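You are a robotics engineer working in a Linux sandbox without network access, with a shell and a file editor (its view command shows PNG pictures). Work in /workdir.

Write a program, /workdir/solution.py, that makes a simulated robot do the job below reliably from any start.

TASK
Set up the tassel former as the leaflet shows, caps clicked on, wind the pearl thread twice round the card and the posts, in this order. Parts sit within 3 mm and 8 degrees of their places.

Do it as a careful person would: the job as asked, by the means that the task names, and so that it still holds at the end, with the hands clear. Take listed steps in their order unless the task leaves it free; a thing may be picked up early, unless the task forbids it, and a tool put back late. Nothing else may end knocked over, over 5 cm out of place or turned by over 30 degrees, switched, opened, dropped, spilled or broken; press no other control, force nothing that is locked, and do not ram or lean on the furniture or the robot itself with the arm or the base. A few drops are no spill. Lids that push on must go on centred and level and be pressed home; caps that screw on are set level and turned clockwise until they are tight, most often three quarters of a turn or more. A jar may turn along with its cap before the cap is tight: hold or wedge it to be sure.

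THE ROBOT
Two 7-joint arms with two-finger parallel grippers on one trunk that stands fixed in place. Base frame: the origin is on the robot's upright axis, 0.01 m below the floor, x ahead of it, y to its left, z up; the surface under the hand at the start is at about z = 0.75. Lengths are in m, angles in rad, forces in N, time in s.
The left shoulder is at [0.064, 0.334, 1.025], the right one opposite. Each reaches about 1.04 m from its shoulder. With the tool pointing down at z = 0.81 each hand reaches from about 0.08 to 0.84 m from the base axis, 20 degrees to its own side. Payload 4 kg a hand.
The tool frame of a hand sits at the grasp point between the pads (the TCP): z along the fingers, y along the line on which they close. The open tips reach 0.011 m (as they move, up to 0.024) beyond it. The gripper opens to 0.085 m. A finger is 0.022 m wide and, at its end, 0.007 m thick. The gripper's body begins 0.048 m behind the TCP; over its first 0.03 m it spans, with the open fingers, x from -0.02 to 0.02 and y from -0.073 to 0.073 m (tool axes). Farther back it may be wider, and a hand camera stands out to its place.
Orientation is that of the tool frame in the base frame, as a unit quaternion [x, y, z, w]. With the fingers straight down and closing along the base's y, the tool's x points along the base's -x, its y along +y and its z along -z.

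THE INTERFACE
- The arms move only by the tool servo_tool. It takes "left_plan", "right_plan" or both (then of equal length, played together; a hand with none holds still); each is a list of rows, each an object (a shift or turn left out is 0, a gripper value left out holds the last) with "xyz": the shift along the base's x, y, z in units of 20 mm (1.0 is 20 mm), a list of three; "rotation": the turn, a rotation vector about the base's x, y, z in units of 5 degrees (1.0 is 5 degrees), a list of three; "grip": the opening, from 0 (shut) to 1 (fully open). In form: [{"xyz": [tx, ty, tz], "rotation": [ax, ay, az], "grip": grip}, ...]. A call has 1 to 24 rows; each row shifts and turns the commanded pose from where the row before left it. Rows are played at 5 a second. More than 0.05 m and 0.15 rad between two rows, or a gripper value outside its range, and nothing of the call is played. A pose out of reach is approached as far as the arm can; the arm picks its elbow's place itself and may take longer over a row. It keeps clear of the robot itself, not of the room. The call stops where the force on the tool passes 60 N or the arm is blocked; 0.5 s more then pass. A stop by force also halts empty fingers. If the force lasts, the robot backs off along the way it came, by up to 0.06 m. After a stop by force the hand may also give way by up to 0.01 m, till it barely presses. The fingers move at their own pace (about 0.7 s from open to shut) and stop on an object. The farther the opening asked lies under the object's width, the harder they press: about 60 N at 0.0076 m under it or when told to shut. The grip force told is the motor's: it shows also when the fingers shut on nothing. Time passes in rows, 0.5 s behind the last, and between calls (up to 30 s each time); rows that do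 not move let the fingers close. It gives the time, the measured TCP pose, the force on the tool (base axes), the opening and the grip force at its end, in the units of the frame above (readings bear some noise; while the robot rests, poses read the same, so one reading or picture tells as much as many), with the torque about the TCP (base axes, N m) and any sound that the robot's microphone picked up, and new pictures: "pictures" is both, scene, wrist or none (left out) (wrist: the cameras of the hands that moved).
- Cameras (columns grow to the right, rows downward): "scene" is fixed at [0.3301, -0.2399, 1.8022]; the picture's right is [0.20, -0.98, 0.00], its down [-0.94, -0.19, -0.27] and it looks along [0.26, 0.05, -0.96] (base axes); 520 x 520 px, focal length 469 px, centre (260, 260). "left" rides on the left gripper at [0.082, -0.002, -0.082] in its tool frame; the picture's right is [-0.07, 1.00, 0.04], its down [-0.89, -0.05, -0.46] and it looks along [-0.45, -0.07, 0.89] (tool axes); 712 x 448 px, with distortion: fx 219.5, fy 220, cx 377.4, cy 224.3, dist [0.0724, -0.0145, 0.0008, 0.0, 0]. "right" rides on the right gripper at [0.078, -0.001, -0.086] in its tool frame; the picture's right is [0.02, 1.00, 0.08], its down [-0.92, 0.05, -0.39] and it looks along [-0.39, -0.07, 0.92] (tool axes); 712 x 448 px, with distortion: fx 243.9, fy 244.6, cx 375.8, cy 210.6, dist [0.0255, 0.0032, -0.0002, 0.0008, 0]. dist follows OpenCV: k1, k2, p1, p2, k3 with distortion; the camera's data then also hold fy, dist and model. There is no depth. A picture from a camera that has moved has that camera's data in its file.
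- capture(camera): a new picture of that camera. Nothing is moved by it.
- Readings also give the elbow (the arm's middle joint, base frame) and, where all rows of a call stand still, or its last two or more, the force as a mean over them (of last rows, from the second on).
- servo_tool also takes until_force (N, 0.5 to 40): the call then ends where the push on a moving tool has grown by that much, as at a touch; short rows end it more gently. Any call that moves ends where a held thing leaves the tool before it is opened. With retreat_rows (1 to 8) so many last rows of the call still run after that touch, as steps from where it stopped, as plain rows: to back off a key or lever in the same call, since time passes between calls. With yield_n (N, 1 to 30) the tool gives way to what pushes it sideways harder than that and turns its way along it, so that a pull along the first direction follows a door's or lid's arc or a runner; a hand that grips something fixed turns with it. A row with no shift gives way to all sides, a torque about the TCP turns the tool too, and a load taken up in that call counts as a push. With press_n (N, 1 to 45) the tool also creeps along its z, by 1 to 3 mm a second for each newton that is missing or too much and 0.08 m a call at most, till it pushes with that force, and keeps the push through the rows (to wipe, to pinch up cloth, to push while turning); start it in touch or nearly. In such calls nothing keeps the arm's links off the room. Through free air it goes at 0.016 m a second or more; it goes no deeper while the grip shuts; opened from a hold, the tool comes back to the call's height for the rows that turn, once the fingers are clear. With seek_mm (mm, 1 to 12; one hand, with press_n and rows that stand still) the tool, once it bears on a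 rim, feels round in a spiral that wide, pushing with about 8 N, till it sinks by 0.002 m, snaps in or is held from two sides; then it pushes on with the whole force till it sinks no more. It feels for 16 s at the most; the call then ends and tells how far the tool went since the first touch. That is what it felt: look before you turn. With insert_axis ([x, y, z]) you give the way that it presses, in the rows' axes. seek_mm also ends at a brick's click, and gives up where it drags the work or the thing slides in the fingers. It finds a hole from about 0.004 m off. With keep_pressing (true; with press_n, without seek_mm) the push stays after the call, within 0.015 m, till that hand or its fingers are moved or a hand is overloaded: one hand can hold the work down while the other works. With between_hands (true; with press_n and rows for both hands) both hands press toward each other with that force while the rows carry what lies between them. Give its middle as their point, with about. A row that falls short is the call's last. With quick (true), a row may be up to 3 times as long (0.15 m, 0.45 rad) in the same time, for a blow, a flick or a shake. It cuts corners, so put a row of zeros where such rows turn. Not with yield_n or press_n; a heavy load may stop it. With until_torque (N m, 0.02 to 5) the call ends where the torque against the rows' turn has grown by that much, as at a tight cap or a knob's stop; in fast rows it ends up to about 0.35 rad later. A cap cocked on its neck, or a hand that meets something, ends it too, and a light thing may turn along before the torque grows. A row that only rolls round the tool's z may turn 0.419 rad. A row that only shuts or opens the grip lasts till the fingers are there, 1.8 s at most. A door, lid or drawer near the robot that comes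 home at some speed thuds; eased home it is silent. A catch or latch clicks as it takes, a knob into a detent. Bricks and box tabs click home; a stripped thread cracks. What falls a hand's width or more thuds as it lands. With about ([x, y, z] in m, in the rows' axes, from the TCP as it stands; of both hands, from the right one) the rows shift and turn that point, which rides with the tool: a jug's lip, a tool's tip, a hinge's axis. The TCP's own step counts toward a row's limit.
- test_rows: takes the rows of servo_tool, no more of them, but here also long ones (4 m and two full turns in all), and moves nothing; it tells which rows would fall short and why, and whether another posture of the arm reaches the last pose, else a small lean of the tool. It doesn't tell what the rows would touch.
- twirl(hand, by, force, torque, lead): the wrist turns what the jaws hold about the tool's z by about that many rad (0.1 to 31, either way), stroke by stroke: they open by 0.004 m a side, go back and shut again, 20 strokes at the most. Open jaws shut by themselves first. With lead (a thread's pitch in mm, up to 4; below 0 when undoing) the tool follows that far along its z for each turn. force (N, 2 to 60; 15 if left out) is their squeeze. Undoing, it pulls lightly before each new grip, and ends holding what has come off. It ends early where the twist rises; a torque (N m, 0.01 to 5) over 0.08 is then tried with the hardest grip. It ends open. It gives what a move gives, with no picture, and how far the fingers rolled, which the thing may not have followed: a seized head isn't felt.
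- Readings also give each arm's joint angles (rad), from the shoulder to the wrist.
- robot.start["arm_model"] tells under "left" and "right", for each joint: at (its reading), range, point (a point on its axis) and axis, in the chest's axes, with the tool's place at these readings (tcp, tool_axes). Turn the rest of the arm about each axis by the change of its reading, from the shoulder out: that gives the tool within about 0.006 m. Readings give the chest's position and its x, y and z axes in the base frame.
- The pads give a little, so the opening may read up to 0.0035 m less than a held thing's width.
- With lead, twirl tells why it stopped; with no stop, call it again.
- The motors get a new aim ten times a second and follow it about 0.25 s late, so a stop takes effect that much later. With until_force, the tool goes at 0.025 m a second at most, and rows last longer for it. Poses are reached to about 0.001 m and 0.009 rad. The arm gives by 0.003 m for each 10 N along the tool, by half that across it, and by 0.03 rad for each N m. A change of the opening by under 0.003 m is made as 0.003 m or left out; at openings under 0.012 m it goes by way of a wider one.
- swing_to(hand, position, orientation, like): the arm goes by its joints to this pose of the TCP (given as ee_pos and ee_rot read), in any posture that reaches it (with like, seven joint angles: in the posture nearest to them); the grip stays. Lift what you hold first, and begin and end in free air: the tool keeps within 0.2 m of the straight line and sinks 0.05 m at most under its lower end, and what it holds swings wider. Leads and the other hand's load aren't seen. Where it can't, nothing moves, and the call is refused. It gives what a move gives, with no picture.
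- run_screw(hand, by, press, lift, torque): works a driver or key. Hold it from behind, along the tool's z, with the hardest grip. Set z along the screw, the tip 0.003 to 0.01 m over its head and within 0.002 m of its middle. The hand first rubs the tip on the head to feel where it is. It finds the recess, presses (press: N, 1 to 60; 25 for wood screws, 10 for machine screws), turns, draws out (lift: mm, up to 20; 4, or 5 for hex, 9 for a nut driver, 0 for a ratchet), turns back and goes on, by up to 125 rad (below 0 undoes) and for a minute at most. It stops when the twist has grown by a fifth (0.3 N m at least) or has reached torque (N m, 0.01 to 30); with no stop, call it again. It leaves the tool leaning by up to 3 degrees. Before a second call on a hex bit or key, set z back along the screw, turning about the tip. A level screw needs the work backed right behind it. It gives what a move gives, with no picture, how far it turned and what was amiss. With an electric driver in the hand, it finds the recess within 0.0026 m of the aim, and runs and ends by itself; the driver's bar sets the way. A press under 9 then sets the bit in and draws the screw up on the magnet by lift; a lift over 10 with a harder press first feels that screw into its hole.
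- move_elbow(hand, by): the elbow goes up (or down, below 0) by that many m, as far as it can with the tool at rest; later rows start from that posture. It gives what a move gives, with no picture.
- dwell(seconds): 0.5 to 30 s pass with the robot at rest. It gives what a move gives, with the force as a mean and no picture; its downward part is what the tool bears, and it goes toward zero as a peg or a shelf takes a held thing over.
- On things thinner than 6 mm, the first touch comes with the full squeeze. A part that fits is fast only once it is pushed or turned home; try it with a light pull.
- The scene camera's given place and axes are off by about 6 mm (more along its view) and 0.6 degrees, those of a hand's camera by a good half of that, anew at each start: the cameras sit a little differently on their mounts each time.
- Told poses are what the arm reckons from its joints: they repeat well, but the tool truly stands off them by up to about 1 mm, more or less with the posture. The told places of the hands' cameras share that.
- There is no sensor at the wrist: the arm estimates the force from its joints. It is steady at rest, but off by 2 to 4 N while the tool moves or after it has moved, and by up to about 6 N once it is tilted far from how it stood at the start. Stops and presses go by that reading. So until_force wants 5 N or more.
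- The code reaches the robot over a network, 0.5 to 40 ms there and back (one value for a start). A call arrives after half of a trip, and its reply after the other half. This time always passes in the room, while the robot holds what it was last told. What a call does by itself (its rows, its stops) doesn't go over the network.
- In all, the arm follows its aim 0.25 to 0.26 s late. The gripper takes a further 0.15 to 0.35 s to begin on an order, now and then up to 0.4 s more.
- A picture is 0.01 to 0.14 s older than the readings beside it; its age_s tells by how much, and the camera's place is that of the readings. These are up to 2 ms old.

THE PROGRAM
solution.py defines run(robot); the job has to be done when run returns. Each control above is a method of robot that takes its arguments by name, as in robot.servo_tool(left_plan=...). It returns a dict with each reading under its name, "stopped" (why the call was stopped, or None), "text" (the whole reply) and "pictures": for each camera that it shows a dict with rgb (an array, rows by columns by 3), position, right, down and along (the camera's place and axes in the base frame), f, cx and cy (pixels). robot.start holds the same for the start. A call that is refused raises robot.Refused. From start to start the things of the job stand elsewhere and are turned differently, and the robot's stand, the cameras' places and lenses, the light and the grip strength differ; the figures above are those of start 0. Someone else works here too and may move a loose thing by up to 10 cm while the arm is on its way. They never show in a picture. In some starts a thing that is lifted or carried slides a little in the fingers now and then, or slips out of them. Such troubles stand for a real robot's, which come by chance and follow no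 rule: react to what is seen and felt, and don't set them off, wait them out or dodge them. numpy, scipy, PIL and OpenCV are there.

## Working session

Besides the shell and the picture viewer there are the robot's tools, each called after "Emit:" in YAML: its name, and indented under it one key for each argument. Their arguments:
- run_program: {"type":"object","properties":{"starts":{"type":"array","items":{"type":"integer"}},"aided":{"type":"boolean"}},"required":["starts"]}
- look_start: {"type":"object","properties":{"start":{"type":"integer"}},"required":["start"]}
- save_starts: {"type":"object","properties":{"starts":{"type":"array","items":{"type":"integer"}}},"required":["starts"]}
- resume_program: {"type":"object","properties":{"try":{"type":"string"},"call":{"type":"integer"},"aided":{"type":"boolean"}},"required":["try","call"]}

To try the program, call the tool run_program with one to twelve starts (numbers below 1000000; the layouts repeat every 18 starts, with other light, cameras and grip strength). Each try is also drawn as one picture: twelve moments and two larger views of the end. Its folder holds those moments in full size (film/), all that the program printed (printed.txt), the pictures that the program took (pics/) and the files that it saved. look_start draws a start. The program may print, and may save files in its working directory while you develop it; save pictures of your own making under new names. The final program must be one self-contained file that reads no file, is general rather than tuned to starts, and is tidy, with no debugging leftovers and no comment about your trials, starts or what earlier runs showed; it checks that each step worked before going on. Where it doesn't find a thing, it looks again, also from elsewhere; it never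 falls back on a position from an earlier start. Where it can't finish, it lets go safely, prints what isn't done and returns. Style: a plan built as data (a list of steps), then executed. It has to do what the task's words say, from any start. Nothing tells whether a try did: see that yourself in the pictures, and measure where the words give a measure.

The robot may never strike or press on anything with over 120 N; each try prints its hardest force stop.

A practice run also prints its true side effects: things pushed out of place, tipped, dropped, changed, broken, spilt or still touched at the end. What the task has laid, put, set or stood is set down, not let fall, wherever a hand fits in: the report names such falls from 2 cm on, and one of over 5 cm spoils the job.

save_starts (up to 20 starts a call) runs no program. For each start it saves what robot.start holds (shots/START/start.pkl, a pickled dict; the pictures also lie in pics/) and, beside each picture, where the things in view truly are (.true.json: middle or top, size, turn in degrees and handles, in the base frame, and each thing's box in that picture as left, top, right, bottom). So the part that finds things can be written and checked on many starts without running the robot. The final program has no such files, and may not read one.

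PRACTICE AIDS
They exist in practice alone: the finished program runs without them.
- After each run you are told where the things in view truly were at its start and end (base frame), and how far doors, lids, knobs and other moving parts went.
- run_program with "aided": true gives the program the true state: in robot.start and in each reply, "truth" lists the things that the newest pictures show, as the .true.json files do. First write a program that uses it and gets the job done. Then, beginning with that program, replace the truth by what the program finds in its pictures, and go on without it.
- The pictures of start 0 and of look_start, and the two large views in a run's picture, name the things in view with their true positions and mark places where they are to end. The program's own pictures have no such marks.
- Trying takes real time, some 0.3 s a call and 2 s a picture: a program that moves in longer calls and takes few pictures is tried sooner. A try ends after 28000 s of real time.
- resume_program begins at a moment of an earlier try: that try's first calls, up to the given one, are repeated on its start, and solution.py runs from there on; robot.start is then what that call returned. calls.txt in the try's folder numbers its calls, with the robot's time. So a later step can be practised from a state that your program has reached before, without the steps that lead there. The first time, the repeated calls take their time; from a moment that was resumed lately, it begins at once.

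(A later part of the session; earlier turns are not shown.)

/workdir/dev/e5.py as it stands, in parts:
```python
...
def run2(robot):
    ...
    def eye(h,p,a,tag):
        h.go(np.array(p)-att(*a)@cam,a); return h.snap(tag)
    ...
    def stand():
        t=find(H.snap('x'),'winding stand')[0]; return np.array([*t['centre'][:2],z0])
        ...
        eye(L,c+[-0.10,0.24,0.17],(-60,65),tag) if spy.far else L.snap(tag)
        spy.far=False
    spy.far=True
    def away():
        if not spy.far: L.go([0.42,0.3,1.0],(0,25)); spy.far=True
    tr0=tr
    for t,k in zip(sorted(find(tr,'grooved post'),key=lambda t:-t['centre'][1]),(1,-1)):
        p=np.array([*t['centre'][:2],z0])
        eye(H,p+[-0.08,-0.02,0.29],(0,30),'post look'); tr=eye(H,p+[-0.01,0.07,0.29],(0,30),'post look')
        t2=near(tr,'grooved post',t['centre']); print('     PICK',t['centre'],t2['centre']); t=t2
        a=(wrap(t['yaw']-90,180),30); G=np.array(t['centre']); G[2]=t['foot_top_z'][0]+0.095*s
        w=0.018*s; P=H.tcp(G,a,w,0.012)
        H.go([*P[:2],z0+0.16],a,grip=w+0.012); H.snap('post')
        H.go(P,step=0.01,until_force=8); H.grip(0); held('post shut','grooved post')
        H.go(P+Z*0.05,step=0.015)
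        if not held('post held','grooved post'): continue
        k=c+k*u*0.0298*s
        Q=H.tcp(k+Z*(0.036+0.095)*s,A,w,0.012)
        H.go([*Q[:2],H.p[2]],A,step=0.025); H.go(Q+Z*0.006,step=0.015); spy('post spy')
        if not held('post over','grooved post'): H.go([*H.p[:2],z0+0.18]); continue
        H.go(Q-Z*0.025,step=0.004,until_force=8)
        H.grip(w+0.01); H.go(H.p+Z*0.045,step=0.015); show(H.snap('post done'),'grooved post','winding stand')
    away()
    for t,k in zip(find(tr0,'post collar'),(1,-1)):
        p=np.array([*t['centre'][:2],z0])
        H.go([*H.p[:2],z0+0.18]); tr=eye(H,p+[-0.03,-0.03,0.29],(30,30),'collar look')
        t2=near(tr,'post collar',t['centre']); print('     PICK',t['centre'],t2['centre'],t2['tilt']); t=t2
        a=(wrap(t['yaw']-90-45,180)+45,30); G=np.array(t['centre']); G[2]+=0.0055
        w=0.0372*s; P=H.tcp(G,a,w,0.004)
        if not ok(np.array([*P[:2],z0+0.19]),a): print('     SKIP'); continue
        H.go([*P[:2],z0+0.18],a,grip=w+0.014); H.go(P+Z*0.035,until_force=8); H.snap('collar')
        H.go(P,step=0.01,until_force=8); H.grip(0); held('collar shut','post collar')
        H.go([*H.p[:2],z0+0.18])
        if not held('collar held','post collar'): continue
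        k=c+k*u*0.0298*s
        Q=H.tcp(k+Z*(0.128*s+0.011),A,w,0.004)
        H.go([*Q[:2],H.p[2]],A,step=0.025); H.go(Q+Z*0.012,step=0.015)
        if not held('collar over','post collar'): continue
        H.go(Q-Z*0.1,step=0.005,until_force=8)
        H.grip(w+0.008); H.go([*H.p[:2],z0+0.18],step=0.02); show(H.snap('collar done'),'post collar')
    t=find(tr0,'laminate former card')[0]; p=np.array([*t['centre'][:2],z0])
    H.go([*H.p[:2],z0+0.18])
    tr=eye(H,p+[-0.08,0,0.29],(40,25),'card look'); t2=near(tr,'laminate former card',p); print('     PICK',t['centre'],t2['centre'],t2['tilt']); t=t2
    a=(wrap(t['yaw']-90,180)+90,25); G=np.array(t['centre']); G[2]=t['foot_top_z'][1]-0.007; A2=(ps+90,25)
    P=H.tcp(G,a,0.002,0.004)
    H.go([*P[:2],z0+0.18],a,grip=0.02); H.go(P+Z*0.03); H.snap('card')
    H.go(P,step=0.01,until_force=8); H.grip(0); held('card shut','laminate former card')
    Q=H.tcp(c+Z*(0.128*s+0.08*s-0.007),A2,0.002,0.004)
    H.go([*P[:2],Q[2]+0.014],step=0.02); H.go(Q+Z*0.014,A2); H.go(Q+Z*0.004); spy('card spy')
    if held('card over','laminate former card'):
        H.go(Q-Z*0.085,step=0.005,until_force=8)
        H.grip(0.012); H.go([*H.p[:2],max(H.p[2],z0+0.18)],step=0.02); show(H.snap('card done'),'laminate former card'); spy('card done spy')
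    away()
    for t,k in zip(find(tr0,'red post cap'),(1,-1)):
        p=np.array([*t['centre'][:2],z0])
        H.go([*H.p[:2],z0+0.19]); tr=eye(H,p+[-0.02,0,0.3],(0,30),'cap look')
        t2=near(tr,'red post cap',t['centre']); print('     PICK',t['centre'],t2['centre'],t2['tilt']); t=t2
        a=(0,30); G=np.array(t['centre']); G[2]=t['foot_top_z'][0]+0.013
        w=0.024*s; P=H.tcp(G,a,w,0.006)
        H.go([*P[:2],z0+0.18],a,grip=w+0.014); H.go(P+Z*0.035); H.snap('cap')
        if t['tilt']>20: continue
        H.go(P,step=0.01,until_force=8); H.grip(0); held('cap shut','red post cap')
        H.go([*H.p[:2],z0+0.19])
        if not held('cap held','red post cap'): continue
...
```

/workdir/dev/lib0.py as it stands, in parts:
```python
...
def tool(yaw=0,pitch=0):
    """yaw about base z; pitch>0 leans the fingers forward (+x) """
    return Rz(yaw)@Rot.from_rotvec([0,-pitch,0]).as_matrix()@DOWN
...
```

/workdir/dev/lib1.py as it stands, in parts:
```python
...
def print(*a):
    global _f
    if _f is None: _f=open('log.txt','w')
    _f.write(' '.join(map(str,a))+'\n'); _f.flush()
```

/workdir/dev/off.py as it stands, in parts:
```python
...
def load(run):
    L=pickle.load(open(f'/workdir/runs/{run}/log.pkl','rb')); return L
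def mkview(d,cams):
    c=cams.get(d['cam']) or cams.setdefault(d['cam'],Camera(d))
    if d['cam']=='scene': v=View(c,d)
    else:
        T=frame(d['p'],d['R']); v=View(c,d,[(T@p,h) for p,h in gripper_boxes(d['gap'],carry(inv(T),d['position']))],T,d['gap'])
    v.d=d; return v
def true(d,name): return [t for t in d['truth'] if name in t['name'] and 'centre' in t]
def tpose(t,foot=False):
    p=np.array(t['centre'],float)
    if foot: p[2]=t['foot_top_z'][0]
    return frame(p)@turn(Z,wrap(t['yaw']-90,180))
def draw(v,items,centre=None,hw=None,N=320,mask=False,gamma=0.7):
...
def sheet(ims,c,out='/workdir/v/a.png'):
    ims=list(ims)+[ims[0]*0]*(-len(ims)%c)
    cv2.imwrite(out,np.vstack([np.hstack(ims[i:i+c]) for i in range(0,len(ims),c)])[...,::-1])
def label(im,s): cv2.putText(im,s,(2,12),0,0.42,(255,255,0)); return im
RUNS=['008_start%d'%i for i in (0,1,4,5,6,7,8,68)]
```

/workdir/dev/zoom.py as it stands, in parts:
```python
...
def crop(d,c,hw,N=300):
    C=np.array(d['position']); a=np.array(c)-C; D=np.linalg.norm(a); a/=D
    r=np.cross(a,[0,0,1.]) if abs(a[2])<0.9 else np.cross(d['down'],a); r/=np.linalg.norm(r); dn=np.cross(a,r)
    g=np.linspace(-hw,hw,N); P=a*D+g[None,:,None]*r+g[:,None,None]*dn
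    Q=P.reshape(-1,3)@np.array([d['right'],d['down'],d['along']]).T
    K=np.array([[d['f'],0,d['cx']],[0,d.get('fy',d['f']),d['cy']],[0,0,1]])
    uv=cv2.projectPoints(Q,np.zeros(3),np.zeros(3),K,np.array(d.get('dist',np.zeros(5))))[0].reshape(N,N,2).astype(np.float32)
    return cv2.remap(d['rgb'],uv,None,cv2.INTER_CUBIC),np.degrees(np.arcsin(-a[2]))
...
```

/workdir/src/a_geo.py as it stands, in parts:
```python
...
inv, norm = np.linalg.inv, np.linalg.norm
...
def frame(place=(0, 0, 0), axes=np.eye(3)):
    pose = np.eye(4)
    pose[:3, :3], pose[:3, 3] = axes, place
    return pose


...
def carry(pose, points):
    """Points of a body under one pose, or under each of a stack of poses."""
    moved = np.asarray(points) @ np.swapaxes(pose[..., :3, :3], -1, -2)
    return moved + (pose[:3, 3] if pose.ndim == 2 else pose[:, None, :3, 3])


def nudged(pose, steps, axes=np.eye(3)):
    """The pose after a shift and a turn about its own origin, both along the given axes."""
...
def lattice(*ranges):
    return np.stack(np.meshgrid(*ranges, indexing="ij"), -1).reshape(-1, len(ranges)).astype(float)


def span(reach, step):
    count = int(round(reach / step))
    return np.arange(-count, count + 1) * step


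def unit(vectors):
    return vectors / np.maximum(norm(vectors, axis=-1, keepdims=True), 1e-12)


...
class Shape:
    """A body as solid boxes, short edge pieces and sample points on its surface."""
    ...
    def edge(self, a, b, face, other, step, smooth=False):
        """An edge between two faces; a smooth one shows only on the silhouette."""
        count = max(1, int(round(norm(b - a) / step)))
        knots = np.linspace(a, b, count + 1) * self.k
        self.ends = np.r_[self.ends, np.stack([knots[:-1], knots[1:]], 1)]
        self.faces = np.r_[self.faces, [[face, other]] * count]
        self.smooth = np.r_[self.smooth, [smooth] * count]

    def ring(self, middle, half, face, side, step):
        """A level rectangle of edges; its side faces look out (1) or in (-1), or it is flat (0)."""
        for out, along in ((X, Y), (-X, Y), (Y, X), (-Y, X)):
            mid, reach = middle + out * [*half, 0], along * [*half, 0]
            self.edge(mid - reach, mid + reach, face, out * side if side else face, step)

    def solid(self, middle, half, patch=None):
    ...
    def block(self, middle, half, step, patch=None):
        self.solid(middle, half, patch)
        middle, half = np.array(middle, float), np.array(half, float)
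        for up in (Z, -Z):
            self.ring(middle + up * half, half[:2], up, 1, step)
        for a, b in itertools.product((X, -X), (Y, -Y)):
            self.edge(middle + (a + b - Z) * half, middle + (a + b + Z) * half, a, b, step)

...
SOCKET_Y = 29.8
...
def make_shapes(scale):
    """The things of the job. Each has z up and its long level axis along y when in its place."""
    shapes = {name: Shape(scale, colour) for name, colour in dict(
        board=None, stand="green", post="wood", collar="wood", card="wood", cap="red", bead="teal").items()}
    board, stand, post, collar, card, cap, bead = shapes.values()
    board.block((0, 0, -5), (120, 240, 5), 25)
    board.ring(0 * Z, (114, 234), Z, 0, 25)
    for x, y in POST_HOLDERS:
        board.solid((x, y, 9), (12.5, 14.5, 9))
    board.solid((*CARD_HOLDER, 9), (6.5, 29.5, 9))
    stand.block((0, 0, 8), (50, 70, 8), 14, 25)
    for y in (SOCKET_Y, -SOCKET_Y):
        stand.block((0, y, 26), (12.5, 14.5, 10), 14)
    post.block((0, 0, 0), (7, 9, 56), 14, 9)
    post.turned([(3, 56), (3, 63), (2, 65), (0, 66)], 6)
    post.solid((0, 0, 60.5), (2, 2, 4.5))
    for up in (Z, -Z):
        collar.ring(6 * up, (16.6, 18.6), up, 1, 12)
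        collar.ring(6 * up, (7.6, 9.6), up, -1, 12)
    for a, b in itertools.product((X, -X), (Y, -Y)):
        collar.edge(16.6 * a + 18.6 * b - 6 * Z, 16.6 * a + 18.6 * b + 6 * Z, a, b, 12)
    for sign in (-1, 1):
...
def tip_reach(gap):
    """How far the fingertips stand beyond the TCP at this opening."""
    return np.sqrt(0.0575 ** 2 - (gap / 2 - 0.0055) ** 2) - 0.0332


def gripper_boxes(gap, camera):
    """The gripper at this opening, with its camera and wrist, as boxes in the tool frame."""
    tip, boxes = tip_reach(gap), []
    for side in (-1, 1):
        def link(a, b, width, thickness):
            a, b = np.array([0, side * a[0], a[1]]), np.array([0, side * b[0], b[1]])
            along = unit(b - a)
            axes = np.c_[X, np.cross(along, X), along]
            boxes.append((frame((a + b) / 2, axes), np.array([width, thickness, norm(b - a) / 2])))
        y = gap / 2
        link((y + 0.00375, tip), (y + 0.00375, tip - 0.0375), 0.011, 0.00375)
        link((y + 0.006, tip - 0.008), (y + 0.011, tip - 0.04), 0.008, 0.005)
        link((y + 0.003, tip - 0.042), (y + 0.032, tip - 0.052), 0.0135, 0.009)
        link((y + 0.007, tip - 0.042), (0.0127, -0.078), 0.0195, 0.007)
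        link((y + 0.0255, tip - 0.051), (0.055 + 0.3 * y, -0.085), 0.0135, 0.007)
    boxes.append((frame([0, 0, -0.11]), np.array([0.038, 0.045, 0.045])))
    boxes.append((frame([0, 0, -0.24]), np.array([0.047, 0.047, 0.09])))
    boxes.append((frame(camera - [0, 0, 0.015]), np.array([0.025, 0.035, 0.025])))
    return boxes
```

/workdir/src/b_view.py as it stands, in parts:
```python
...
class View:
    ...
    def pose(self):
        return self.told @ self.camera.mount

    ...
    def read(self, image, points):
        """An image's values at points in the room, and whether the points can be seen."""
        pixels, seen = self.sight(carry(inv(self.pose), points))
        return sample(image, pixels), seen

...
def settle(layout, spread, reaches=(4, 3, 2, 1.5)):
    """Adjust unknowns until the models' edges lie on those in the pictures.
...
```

View /workdir/v/a.png

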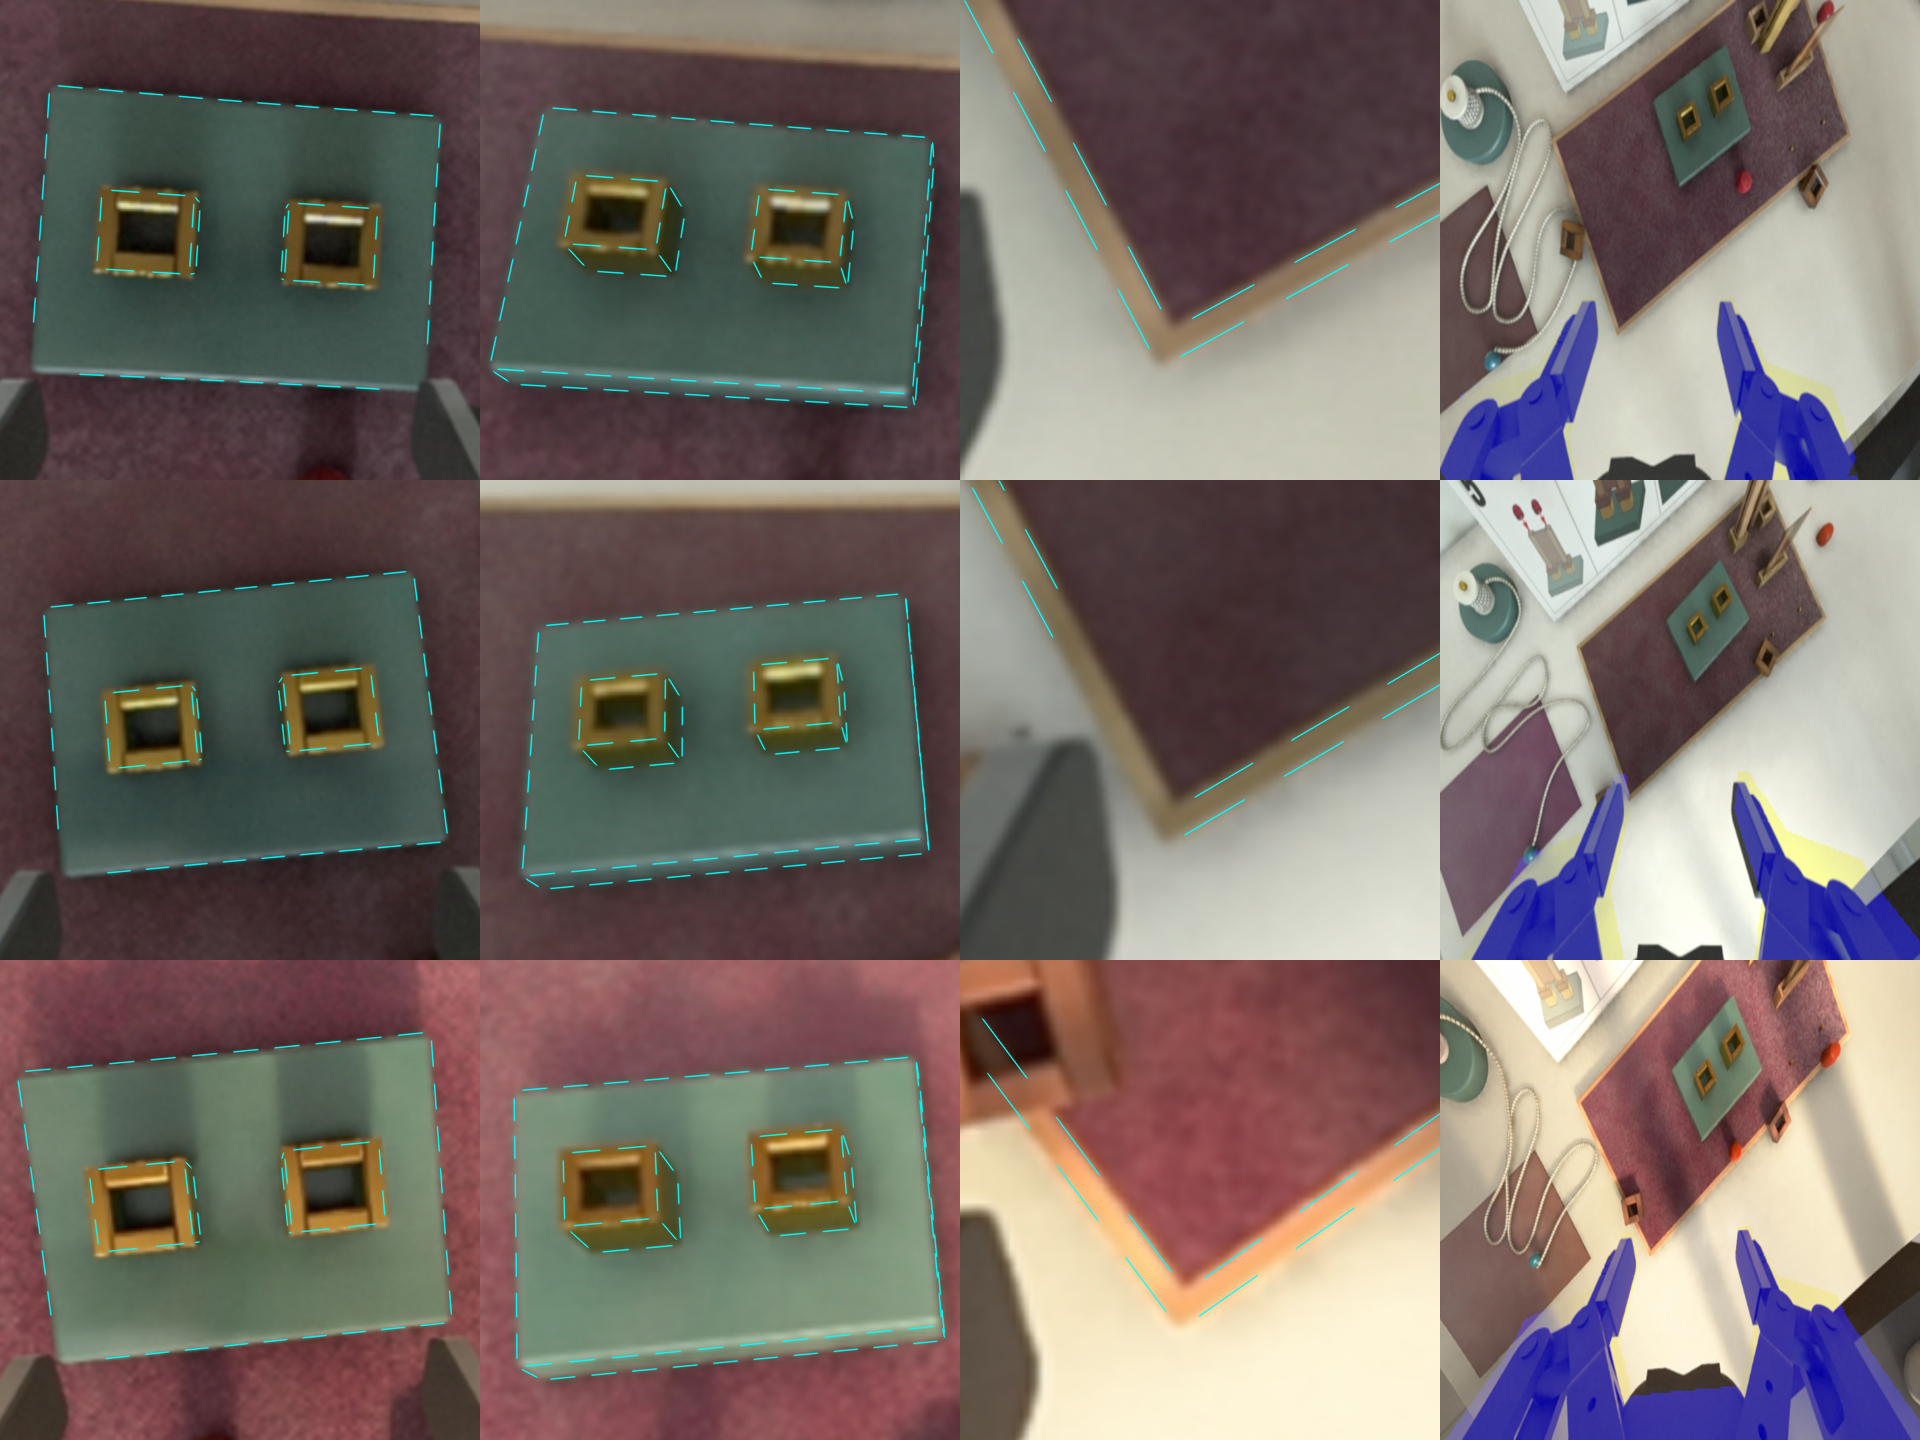

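```bash
cd /workdir/dev; cat > t2.py <<'E'
from off import *
ims=[]
def pad():
    s=Shape(1); s.block((0,0,-18.75),(11,3.75,18.75),8); return s
P=pad()
for run in RUNS[2:6]:
    L=load(run);cams={}
    v=[mkview(d,cams) for d in L if d['tag']=='calib'][0]; v.robot_boxes=[]; v.block([])
    w=[mkview(d,cams) for d in L if d['tag']=='fingers'][3]; w.robot_boxes=[]; w.block([])
    pp=lambda v,k: v.tool@frame([0,k*(v.gap/2+.00375),tip_reach(v.gap)])
    x=settle(lambda x:[(u,P,inv(u.told@nudged(np.eye(4),x))@pp(u,k)) for k in (-1,1) for u in (v,)],[.004]*3+[.001]*3,(16,12,8,6,4,3,2))
    cams['right'].mount=nudged(np.eye(4),x); print(x[:3]*1000)
    ims+=[draw(v,[(P,pp(v,k))],carry(pp(v,k),[0.005,0,-0.015]),0.025,400,gamma=0.5) for k in (-1,1)]+[draw(w,[(P,pp(w,k)) for k in (-1,1)],w.tool[:3,3],0.03,400,gamma=0.5)]
sheet(ims,4)
E
rm ../v/a.png; python3 t2.py
```

```text
[ 3.25 -2.65 -2.04]
[-1.    1.87  4.06]
[-0.06  2.22 -2.24]
[ 3.24 -2.54 -0.16]
```

View /workdir/v/a.png

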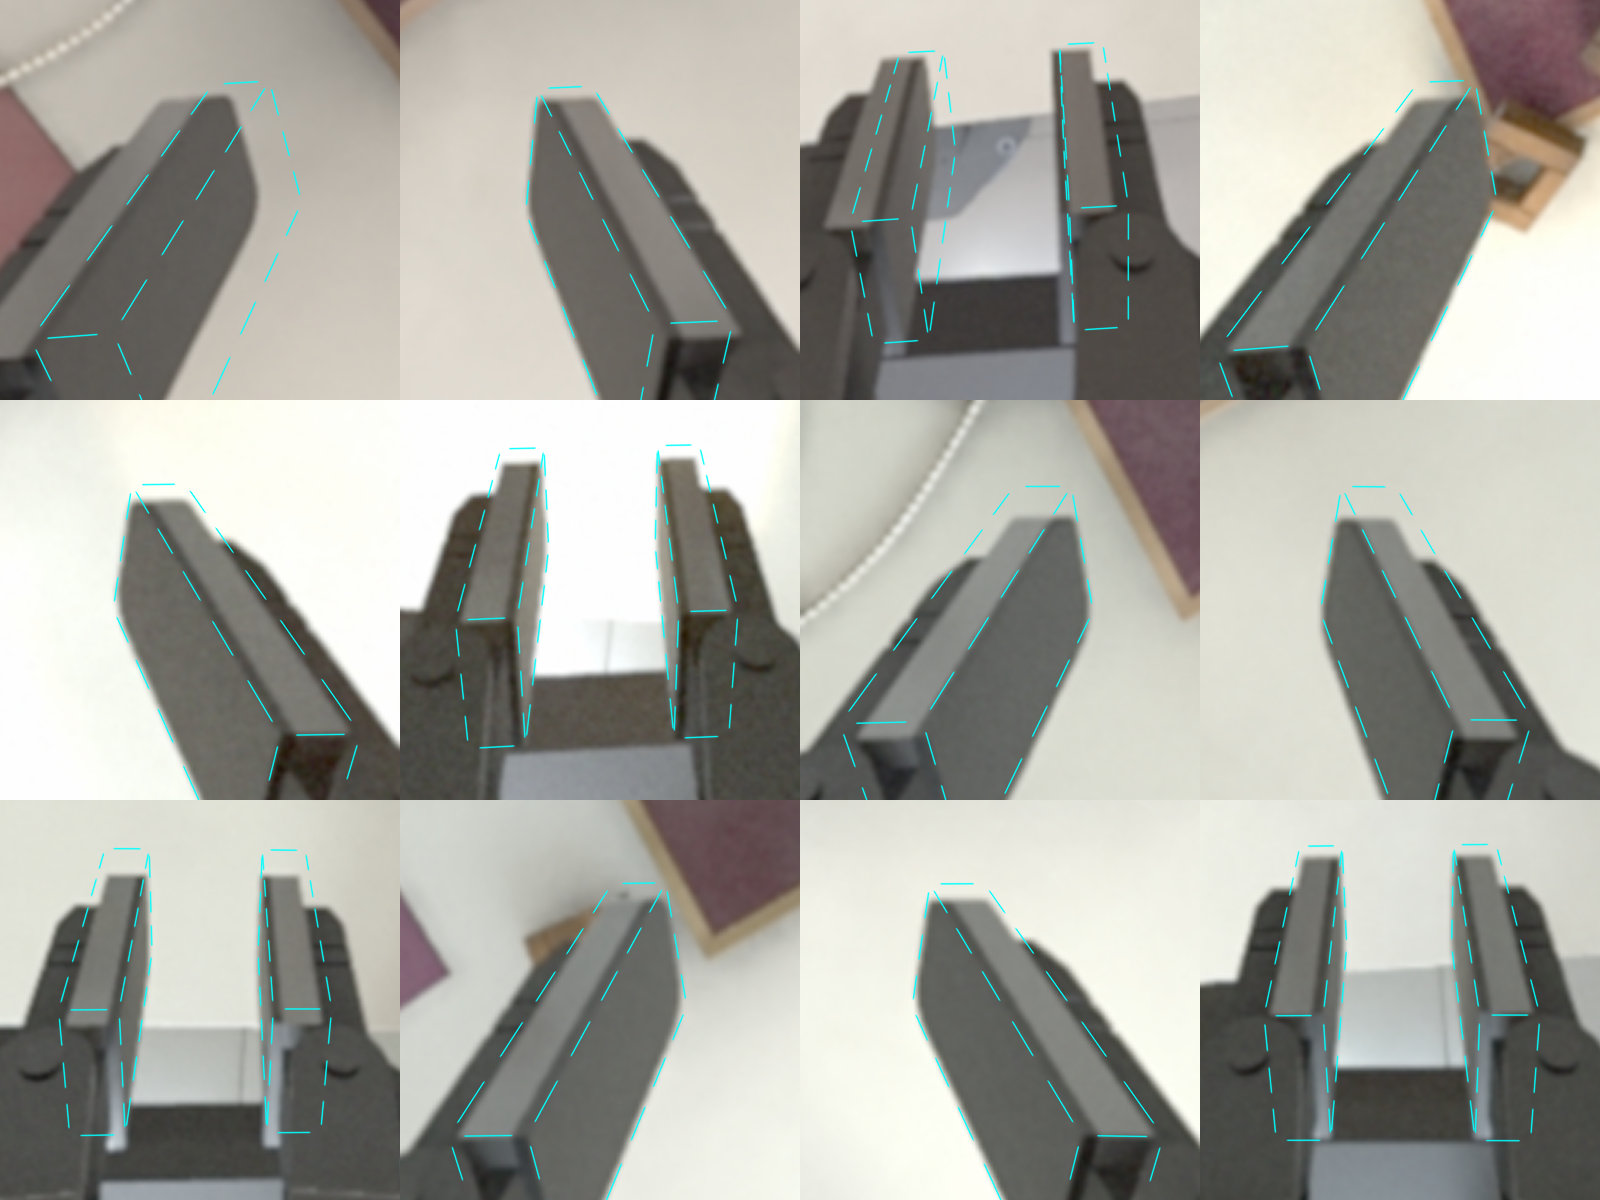

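```bash
cd /workdir/dev; cat > t3.py <<'E'
from off import *
D=[]
def sub(s):
    o={}
    def new(n): o[n]=Shape(s); return o[n]
    new('btop').ring(0*Z,(120,240),Z,1,25); new('bbot').ring(-10*Z,(120,240),-Z,1,25); new('bin').ring(0*Z,(114,234),Z,0,25)
    new('stop').ring(16*Z,(50,70),Z,1,14); o['stop'].smooth[:]=True; new('sbot').ring(0*Z,(50,70),-Z,1,14)
    new('ktop').ring(36*Z,(13,15),Z,1,14); o['ktop'].smooth[:]=True; new('kbot').ring(16*Z,(12.5,14.5),-Z,1,14)
    return o
def padshapes():
    a=Shape(1);a.edge(np.array([-7,0,0.]),np.array([7,0,0.]),X,-X,4)
    b=Shape(1);b.edge(np.array([-11,0,-5.]),np.array([-11,0,-25.]),X,-X,4)
    c=Shape(1);c.edge(np.array([10.4,1,-1.2]),np.array([10.4,5.5,-1.2]),X,-X,1.5)
    return a,b,c
PS=padshapes()
for run in RUNS:
    L=load(run);cams={}
    V=[mkview(d,cams) for d in L if d['tag']=='calib']; d=V[4].d
    F=[mkview(x,cams) for x in [d for d in L if d['tag']=='calib'][:1]+[d for d in L if d['tag']=='fingers'][2:]]
    tb=true(d,'board')[0]; s=tb['size'][0]/0.48; S=tpose(true(d,'stand')[0],True); B=tpose(tb); B[2,3]=S[2,3]
    sh=make_shapes(s)
    def parts(x):
        return nudged(np.eye(4),x[:6]),nudged(B,[x[6],x[7],x[8],0,0,x[9]]),nudged(S,[x[10],x[11],x[8],0,0,x[12]])
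    def layout(x):
        m,b,st=parts(x)
        return [(v,sh[n],inv(v.told@m)@T) for v in V for n,T in (('board',b),('stand',st))]
    x=settle(layout,[.004]*3+[.007]*3+[.01,.01,.0003,.03,.01,.01,.03],(8,6,4,3,2,2,1.5))
    m,b,st=parts(x); cams['right'].mount=m
    for v in V: v.block([]); v.d=None
    for v in F: v.robot_boxes=[]; v.block([]); v.d=None
    D.append((V,F,s,sub(s),m,b,st,S)); del L
names=list(D[0][3])
def lay(x):
    out=[]; g=x[:21].reshape(7,3); pg=x[21:25]
    for i,(V,F,s,sh,m,b,st,S) in enumerate(D):
        y=x[25+13*i:38+13*i]; key=(i,y.tobytes(),x[:25].tobytes())
        if key not in C:
            o=[]
            m=nudged(m,y[:6]); b=nudged(b,[y[6],y[7],y[8],0,0,y[9]]); st=nudged(st,[y[10],y[11],y[8],0,0,y[12]])
            for n,gg in zip(names,g):
                e=np.abs(sh[n].ends).max((0,1)); A=np.diag([1+gg[0]/e[0],1+gg[1]/e[1],1,1]); A[2,3]=gg[2]
                for T in ([b] if n[0]=='b' else [st] if n[0]=='s' else [st@frame([0,k*.0298*s,0]) for k in (1,-1)]):
                    o+=[(v,sh[n],inv(v.told@m)@T@A) for v in V]
            for v in F:
                for k in (1,-1):
                    T=inv(v.told@m)@v.tool@np.diag([1,k,1,1])@frame([0,v.gap/2+pg[3],tip_reach(v.gap)])
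                    o+=[(v,PS[0],T@frame(Z*pg[0])),(v,PS[1],T@frame(X*pg[1])),(v,PS[2],T@frame(X*pg[2]))]
            if len(C)>200: C.clear()
            C[key]=o
        out+=C[key]
    return out
C={}
x=settle(lay,[.001]*21+[.0005]*4+([.004]*3+[.007]*3+[.003,.003,.0002,.03,.003,.003,.03])*8,(5,4,3,2,1.5))
for n,g in zip(names,x[:21].reshape(7,3)): print(n,g*1000)
print('pad',x[21:25]*1000)
for i,(V,F,s,sh,m,b,st,S) in enumerate(D):
    y=x[25+13*i:38+13*i]; print((m[:3,3]+y[:3])*1000,(st[:3,3]+y[[10,11,8]]-S[:3,3])*1000)
E
time python3 t3.py
```

```text
btop [-0.51 -0.57 -1.2 ]
bbot [-0.5   0.07 -0.43]
bin [-1.42 -1.52  0.39]
stop [-0.11 -0.22 -1.59]
sbot [-0.72 -1.13  0.69]
ktop [ 0.    0.22 -0.17]
kbot [-0.09 -0.06 -0.82]
pad [ 0.89 -0.01 -0.44  0.23]
[ 0.22 -4.2  -0.98] [0.71 0.71 0.13]
[1.35 1.2  5.64] [-0.56 -0.34 -0.2 ]
[ 4.3  -1.38  6.04] [ 1.04 -0.04 -0.32]
[-0.43  1.27  5.06] [ 0.46  1.06 -0.48]
[-0.11  0.35 -3.79] [ 0.03  0.08 -0.17]
[ 2.45 -3.26  0.58] [ 0.55  0.79 -0.55]
[ 1.37 -0.35 -0.44] [ 0.45 -0.36 -0.14]
[-0.21 -0.78 -1.63] [ 0.86 -1.09  0.  ]
real	0m30.980s
user	0m30.936s
sys	0m0.868s
```

```bash
cd /workdir; python3 - <<'E'
import re
s=open('src/a_geo.py').read()
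s=s.replace("""    board.block((0, 0, -5), (120, 240, 5), 25)
    board.ring(0 * Z, (114, 234), Z, 0, 25)
""","""    board.block((0, 0, -5.7), (119.5, 239.6, 4.7), 25)
    board.ring(0.4 * Z, (112.5, 232.4), Z, 0, 25)
""")
s=s.replace("""    stand.block((0, 0, 8), (50, 70, 8), 14, 25)
    for y in (SOCKET_Y, -SOCKET_Y):
        stand.block((0, y, 26), (12.5, 14.5, 10), 14)
""","""    stand.solid((0, 0, 7.5), (49.3, 68.9, 7), 20)
    stand.ring(14.4 * Z, (49.9, 69.8), Z, 1, 14)
    stand.ring(0.7 * Z, (49.3, 68.9), -Z, 1, 14)
    for y in (SOCKET_Y, -SOCKET_Y):
        stand.solid((0, y, 25.4), (12.4, 14.4, 10.4))
        stand.ring(y * Y + 35.8 * Z, (13, 15.2), Z, 1, 14)
        stand.ring(y * Y + 15.1 * Z, (12.4, 14.4), -Z, 1, 14)
    stand.smooth[:] = True
""")
s=s.replace('''def gripper_boxes(''','''def pad_shape():
    """The clean edges of a finger pad, from the middle of its inner face's tip."""
    pad = Shape(1)
    for a, b, step in (((-7, 0.2, 0.9), (7, 0.2, 0.9), 4), ((-11, 0.2, -5), (-11, 0.2, -25), 4),
                       ((10, 1.2, -1.2), (10, 5.7, -1.2), 1.5)):
        pad.edge(np.array(a), np.array(b), X, -X, step)
    return pad


def gripper_boxes(''')
open('src/a_geo.py','w').write(s)
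E
cd dev; cat >> off.py <<'E'
def setup(run):
    """cameras calibrated from the true places"""
    L=load(run);cams={}
    V=[mkview(d,cams) for d in L if d['tag']=='calib']; d=V[4].d
    tb=true(d,'board')[0]; s=tb['size'][0]/0.48; S=tpose(true(d,'stand')[0],True); B=tpose(tb); B[2,3]=S[2,3]
    sh=make_shapes(s); PAD=pad_shape()
    F=[mkview(x,cams) for x in [d for d in L if d['tag']=='calib'][:1]+[d for d in L if d['tag']=='fingers'][2:]]
    for v in F: v.robot_boxes=[]; v.block([])
    for FF,re in (([],(8,6,4,3,2)),(F,(6,4,3,2,1.5))):
        parts=lambda x:(nudged(cams['right'].mount,x[:6]),nudged(B,[x[6],x[7],x[8],0,0,x[9]]),nudged(S,[x[10],x[11],x[8],0,0,x[12]]))
        def layout(x):
            m,b,st=parts(x); k=np.diag([1+x[13]]*3+[1])
            return [(v,sh[n],inv(v.told@m)@T@k) for v in V for n,T in (('board',b),('stand',st))]+[(v,PAD,inv(v.told@m)@v.tool@np.diag([1,k,1,1])@frame([0,v.gap/2,tip_reach(v.gap)])) for v in FF for k in (1,-1)]
        x=settle(layout,[.004]*3+[.007]*3+[.01,.01,.01,.03,.01,.01,.03,.02],re)
        cams['right'].mount,B,S=parts(x)
    info=(cams['right'].mount[:3,3]*1000,(S-tpose(true(d,'stand')[0],True))[:3,3]*1000,round(x[13]*100,2))
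    return L,cams,s,sh,B,S,info
E
cat > t4.py <<'E'
from off import *
for run in RUNS:
    L,cams,s,sh,B,S,info=setup(run); print(run,*info)
    st={}
    for d in L:
        if d['tag'] not in('calib','post look','collar look','collar','cap look','cap','card look'): continue
        v=mkview(d,cams)
        def add(n,P):
            t,ok=v.read(v.tone,P)
            if ok.sum()>2: st.setdefault(n,[]).append(t[ok])
        add('felt',carry(B,lattice(span(.1,.02),[.1,.12,.14,.16,.18,-.09],[0])))
        add('table',carry(B,np.r_[lattice([-.15,-.18,-.21],span(.25,.03),[-.01]),lattice(span(.1,.03),[-.27,-.29,.26],[-.01])]))
        add('plate',carry(S,lattice([-.035,.035],span(.05,.025),[.014])))
        for n,k in (('post','grooved'),('collar','collar'),('card','lamin'),('cap','cap'),('bead','bead')):
            for t in true(d,k):
                T=tpose(t); P=carry(T,sh[n].skin); ok=(unit(v.pose[:3,3]-P)*unit(sh[n].area@T[:3,:3].T)).sum(1)>0.4
                if ok.any() and (t['tilt']<5 or n=='bead'): add(n,P[ok])
    w=np.median(np.concatenate(st['table']),0); print('  white',w,'per-view sd',np.std([np.median(t,0) for t in st['table']],0),'felt',np.std([np.median(t,0) for t in st['felt']],0))
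    for n in st:
        q=np.percentile(np.concatenate(st[n])-w,[10,50,90],axis=0); print('  %-7s'%n,*q.T)
E
python3 t4.py
```

```text
008_start0 [ 0.24 -4.11 -0.32] [ 0.68  0.71 -0.42] -0.15
  white [ 5.23 -0.05  0.02] per-view sd [0.11 0.01 0.01] felt [0.13 0.07 0.01]
  felt    [-1.37 -1.03 -0.81] [0.26 0.41 0.53] [-0.18 -0.14 -0.11]
  table   [-0.32  0.    0.11] [-0.01  0.    0.02] [-0.01  0.    0.02]
  plate   [-1.39 -1.05 -0.75] [-0.42 -0.36 -0.2 ] [-0.    0.03  0.06]
  post    [-1.52 -0.93 -0.35] [0.12 0.26 0.34] [0.12 0.45 0.67]
  collar  [-2.22 -1.11 -0.52] [0.2  0.36 0.49] [0.1  0.37 0.56]
  card    [-1.67 -1.05 -0.48] [0.24 0.43 0.54] [0.06 0.15 0.45]
  cap     [-1.6  -1.18 -0.73] [0.74 1.19 1.38] [0.1  0.29 0.38]
008_start1 [1.32 1.16 5.61] [-0.53 -0.34 -0.27] -0.03
  white [5.2  0.05 0.13] per-view sd [0.12 0.01 0.  ] felt [0.16 0.06 0.01]
  felt    [-1.51 -1.16 -0.9 ] [0.22 0.34 0.45] [-0.07 -0.05 -0.02]
  table   [-0.3   0.    0.15] [-0.02  0.    0.03] [-0.01  0.    0.01]
  plate   [-1.32 -1.   -0.72] [-0.36 -0.32 -0.19] [-0.    0.03  0.05]
  post    [-1.44 -0.87 -0.33] [0.06 0.19 0.26] [0.06 0.47 0.67]
  collar  [-2.02 -1.07 -0.64] [0.17 0.27 0.34] [0.18 0.33 0.47]
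  card    [-1.84 -1.19 -0.81] [0.21 0.37 0.44] [0.14 0.25 0.48]
  cap     [-1.96 -1.28 -0.55] [0.22 1.   1.2 ] [0.18 0.42 0.59]
  bead    [-1.35 -0.92 -0.82] [-0.89 -0.69 -0.56] [-0.29 -0.25 -0.2 ]
008_start4 [ 4.34 -1.35  6.15] [ 0.98 -0.02  0.21] -0.37
  white [5.17 0.06 0.1 ] per-view sd [0.11 0.   0.01] felt [0.17 0.06 0.03]
  felt    [-1.45 -1.12 -0.85] [0.25 0.38 0.48] [-0.24 -0.19 -0.14]
  table   [-0.25 -0.    0.12] [-0.01  0.    0.02] [-0.02  0.    0.02]
  plate   [-1.09 -0.81 -0.54] [-0.32 -0.28 -0.16] [-0.03 -0.    0.01]
  collar  [-2.13 -1.02 -0.47] [0.2  0.37 0.48] [0.08 0.3  0.45]
  card    [-1.7  -1.16 -0.77] [0.26 0.39 0.47] [0.03 0.17 0.27]
  cap     [-1.65 -0.92 -0.28] [0.61 1.08 1.4 ] [-0.03  0.04  0.11]
  bead    [-1.26 -0.89 -0.76] [-1.1  -0.68 -0.14] [-0.1  -0.07 -0.05]
  post    [-1.5  -0.94 -0.36] [0.12 0.24 0.31] [0.13 0.46 0.7 ]
008_start5 [-0.49  1.25  5.1 ] [ 0.5   1.03 -1.09] 0.17
  white [ 5.43 -0.    0.1 ] per-view sd [0.14 0.01 0.02] felt [0.14 0.07 0.02]
  felt    [-1.59 -1.31 -1.06] [0.28 0.43 0.57] [-0.28 -0.23 -0.15]
  table   [-0.45  0.    0.12] [-0.02  0.    0.05] [-0.08  0.    0.07]
  plate   [-1.52 -1.16 -0.92] [-0.36 -0.31  0.24] [-0.07 -0.04  0.3 ]
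  post    [-1.7  -1.22 -0.57] [0.08 0.28 0.38] [0.03 0.35 0.54]
  collar  [-2.42 -1.41 -0.99] [0.27 0.36 0.46] [0.13 0.34 0.47]
  card    [-1.98 -1.48 -0.87] [0.25 0.46 0.57] [0.1  0.32 0.44]
  cap     [-1.85 -1.31 -0.83] [0.8  1.19 1.51] [-0.45 -0.32 -0.08]
008_start6 [-0.17  0.31 -3.45] [ 0.04  0.06 -0.68] -0.01
  white [5.12 0.01 0.11] per-view sd [0.15 0.01 0.01] felt [0.12 0.04 0.02]
  felt    [-1.36 -1.18 -0.99] [0.25 0.36 0.44] [-0.24 -0.19 -0.15]
  table   [-0.32  0.    0.16] [-0.01  0.    0.03] [-0.01  0.    0.02]
  plate   [-1.32 -1.13 -0.94] [-0.37 -0.32 -0.24] [0.01 0.03 0.07]
  post    [-1.62 -1.06 -0.3 ] [0.14 0.21 0.27] [0.29 0.59 0.85]
  card    [-1.77 -1.06 -0.54] [0.23 0.36 0.45] [0.11 0.33 0.46]
  cap     [-1.83 -1.28 -0.86] [0.92 1.29 1.54] [-0.3  -0.21 -0.11]
  bead    [-1.29 -0.97 -0.41] [-1.03 -0.76 -0.36] [-0.29 -0.25 -0.18]
  collar  [-2.05 -1.34 -0.63] [0.19 0.4  0.49] [0.34 0.52 0.64]
008_start7 [ 2.42 -3.29  0.71] [ 0.6   0.8  -1.01] 0.04
  white [ 5.27 -0.01  0.08] per-view sd [0.08 0.   0.  ] felt [0.12 0.06 0.02]
  felt    [-1.63 -1.3  -1.09] [0.22 0.34 0.45] [-0.12 -0.08 -0.05]
  table   [-0.31  0.    0.14] [-0.01  0.    0.01] [-0.01  0.    0.01]
  plate   [-1.36 -1.1  -0.8 ] [-0.35 -0.3  -0.14] [0.01 0.04 0.08]
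  post    [-1.53 -1.   -0.41] [0.17 0.25 0.32] [0.18 0.28 0.59]
  collar  [-2.22 -1.3  -0.74] [0.21 0.34 0.42] [0.21 0.38 0.55]
  card    [-1.7  -1.27 -0.85] [0.21 0.31 0.38] [0.14 0.28 0.4 ]
  cap     [-1.71 -1.45 -1.06] [0.76 1.12 1.28] [0.23 0.51 0.65]
  bead    [-1.37 -1.08 -0.82] [-0.74 -0.64 -0.34] [-0.09 -0.06 -0.04]
008_start8 [ 1.37 -0.41 -0.28] [ 0.43 -0.38 -0.72] 0.1
  white [5.37 0.08 0.19] per-view sd [0.05 0.02 0.02] felt [0.14 0.08 0.02]
  felt    [-1.28 -0.98 -0.75] [0.36 0.53 0.68] [-0.29 -0.24 -0.18]
  table   [-0.24  0.    0.1 ] [-0.04  0.    0.03] [-0.04  0.    0.07]
  plate   [-1.23 -0.8  -0.55] [-0.33 -0.27  0.27] [-0.02  0.04  0.36]
  collar  [-1.72 -1.03 -0.62] [0.32 0.51 0.6 ] [0.12 0.22 0.51]
  card    [-1.83 -1.3  -0.65] [0.24 0.42 0.51] [0.22 0.35 0.53]
  cap     [-2.12 -1.31 -0.68] [0.84 1.27 1.53] [0.12 0.48 0.77]
  bead    [-1.17 -0.93 -0.4 ] [-0.93 -0.65 -0.11] [-0.24 -0.2  -0.07]
  post    [-1.57 -0.97 -0.2 ] [0.11 0.33 0.48] [0.14 0.51 0.86]
008_start68 [-0.21 -0.77 -1.64] [ 0.86 -1.09 -0.03] -0.05
  white [5.36 0.07 0.  ] per-view sd [0.11 0.   0.01] felt [0.14 0.07 0.02]
  felt    [-1.56 -1.24 -1.02] [0.26 0.41 0.51] [-0.25 -0.21 -0.16]
  table   [-0.39  0.    0.15] [-0.01  0.    0.01] [-0.01  0.    0.02]
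  plate   [-1.32 -1.01 -0.75] [-0.36 -0.32 -0.17] [-0.01  0.02  0.05]
  post    [-1.75 -1.21 -0.62] [0.11 0.23 0.32] [0.24 0.5  0.83]
  collar  [-1.93 -1.2  -0.88] [0.24 0.37 0.45] [0.12 0.25 0.42]
  card    [-1.88 -1.36 -0.71] [0.13 0.41 0.55] [0.04 0.21 0.39]
  cap     [-2.05 -1.54 -1.08] [0.7  1.21 1.46] [0.03 0.16 0.27]
  bead    [-1.28 -1.01 -0.48] [-1.05 -0.78 -0.43] [-0.14 -0.12 -0.09]
```

```bash
cd /workdir; rm v/a.png; python3 - <<'E'
import pickle
for r in ['008_start68','002_start14']:
    try:
        L=pickle.load(open(f'runs/{r}/log.pkl','rb')); print([d['tag'] for d in L][-14:]); print([t for t in L[-1]['truth'] if 'cap' in t['name']])
    except Exception as e: print(e)
E
ls runs/002_start14 runs/002_start14/pics | head -30 | tr '\n' ' '
python3 dev/zoom.py v/a.png 6 "008_start8:post spy:0:cap:0:0.02" "008_start8:post spy:0:cap:1:0.02" "008_start6:post spy:0:cap:0:0.02" "008_start6:card:0:cap:0:0.02" "008_start8:collar:1:cap:0:0.02" "008_start8:collar:1:cap:1:0.02" "008_start8:collar shut:1:cap:0:0.02" "008_start8:collar shut:1:cap:1:0.02" "008_start8:cap shut:0:cap:1:0.02" "008_start68:cap:0:cap:0:0.02" "008_start68:cap:0:cap:-1:0.02" "008_start68:post spy:0:cap:0:0.02"
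```

```text
['card', 'card shut', 'card spy', 'card over', 'card done', 'card done spy', 'cap look', 'cap', 'cap shut', 'cap held', 'cap over', 'cap done', 'cap look', 'cap']
[{'name': 'red post cap', 'centre': [0.611, -0.16, 0.762], 'size': [0.023, 0.023, 0.017], 'yaw': -90.0, 'tilt': 120, 'foot_top_z': [0.746, 0.779]}, {'name': 'red post cap', 'centre': [0.522, -0.156, 0.753], 'size': [0.023, 0.023, 0.017], 'yaw': 73.0, 'tilt': 90, 'foot_top_z': [0.739, 0.768]}]
['', '', '', '', '', '', '', '', '', '', '', '', '', '']
[{'name': 'red post cap', 'centre': [0.531, -0.463, 0.751], 'size': [0.023, 0.023, 0.017], 'yaw': 135.0, 'tilt': 0, 'foot_top_z': [0.743, 0.76]}]
runs/002_start14: calls.txt film film.png log.pkl pics printed.txt solution.py  runs/002_start14/pics: 000_left.json 000_left.png 000_right.json 000_right.png 000_scene.json 000_scene.png 003_right.json 003_right.png 006_right.json 006_right.png 008_right.json 008_right.png 010_right.json 010_right.png 015_right.json 015_right.png 017_right.json 017_right.png 020_right.json 020_right.png 
```

View /workdir/v/a.png

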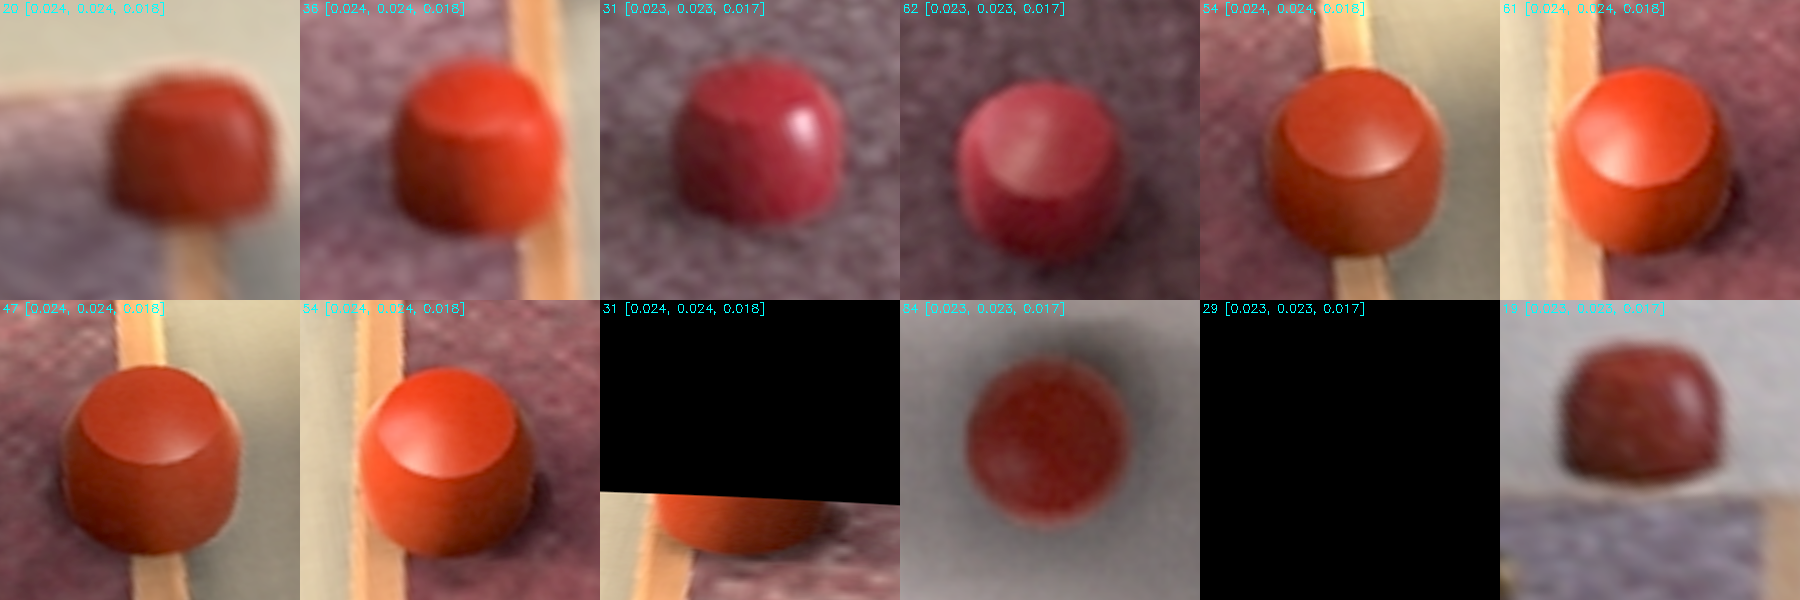

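```bash
cd /workdir; rm v/a.png; cat > dev/t5.py <<'E'
from off import *
from zoom import crop
ims=[]
for r in ['008_start68','002_start14','008_start0','008_start5']:
    L=load(r); c=[]
    for i,d in enumerate(L):
        for t in true(d,'cap'):
            if t['tilt']>30: c.append((norm(d['position']-t['centre']),i,t))
    c.sort(key=lambda x:x[:2])
    for D,i,t in c[:12 if r[-1]=='8' else 4]:
        im,el=crop(L[i],t['centre'],0.02,200); im=(255*(im/255.)**0.7).astype(np.uint8); ims.append(label(im,f"{r[-2:]} #{i} {D:.2f} el{el:.0f} t{t['tilt']}"))
sheet(ims,8)
E
cd dev; python3 t5.py
```

```text
(no output)
```

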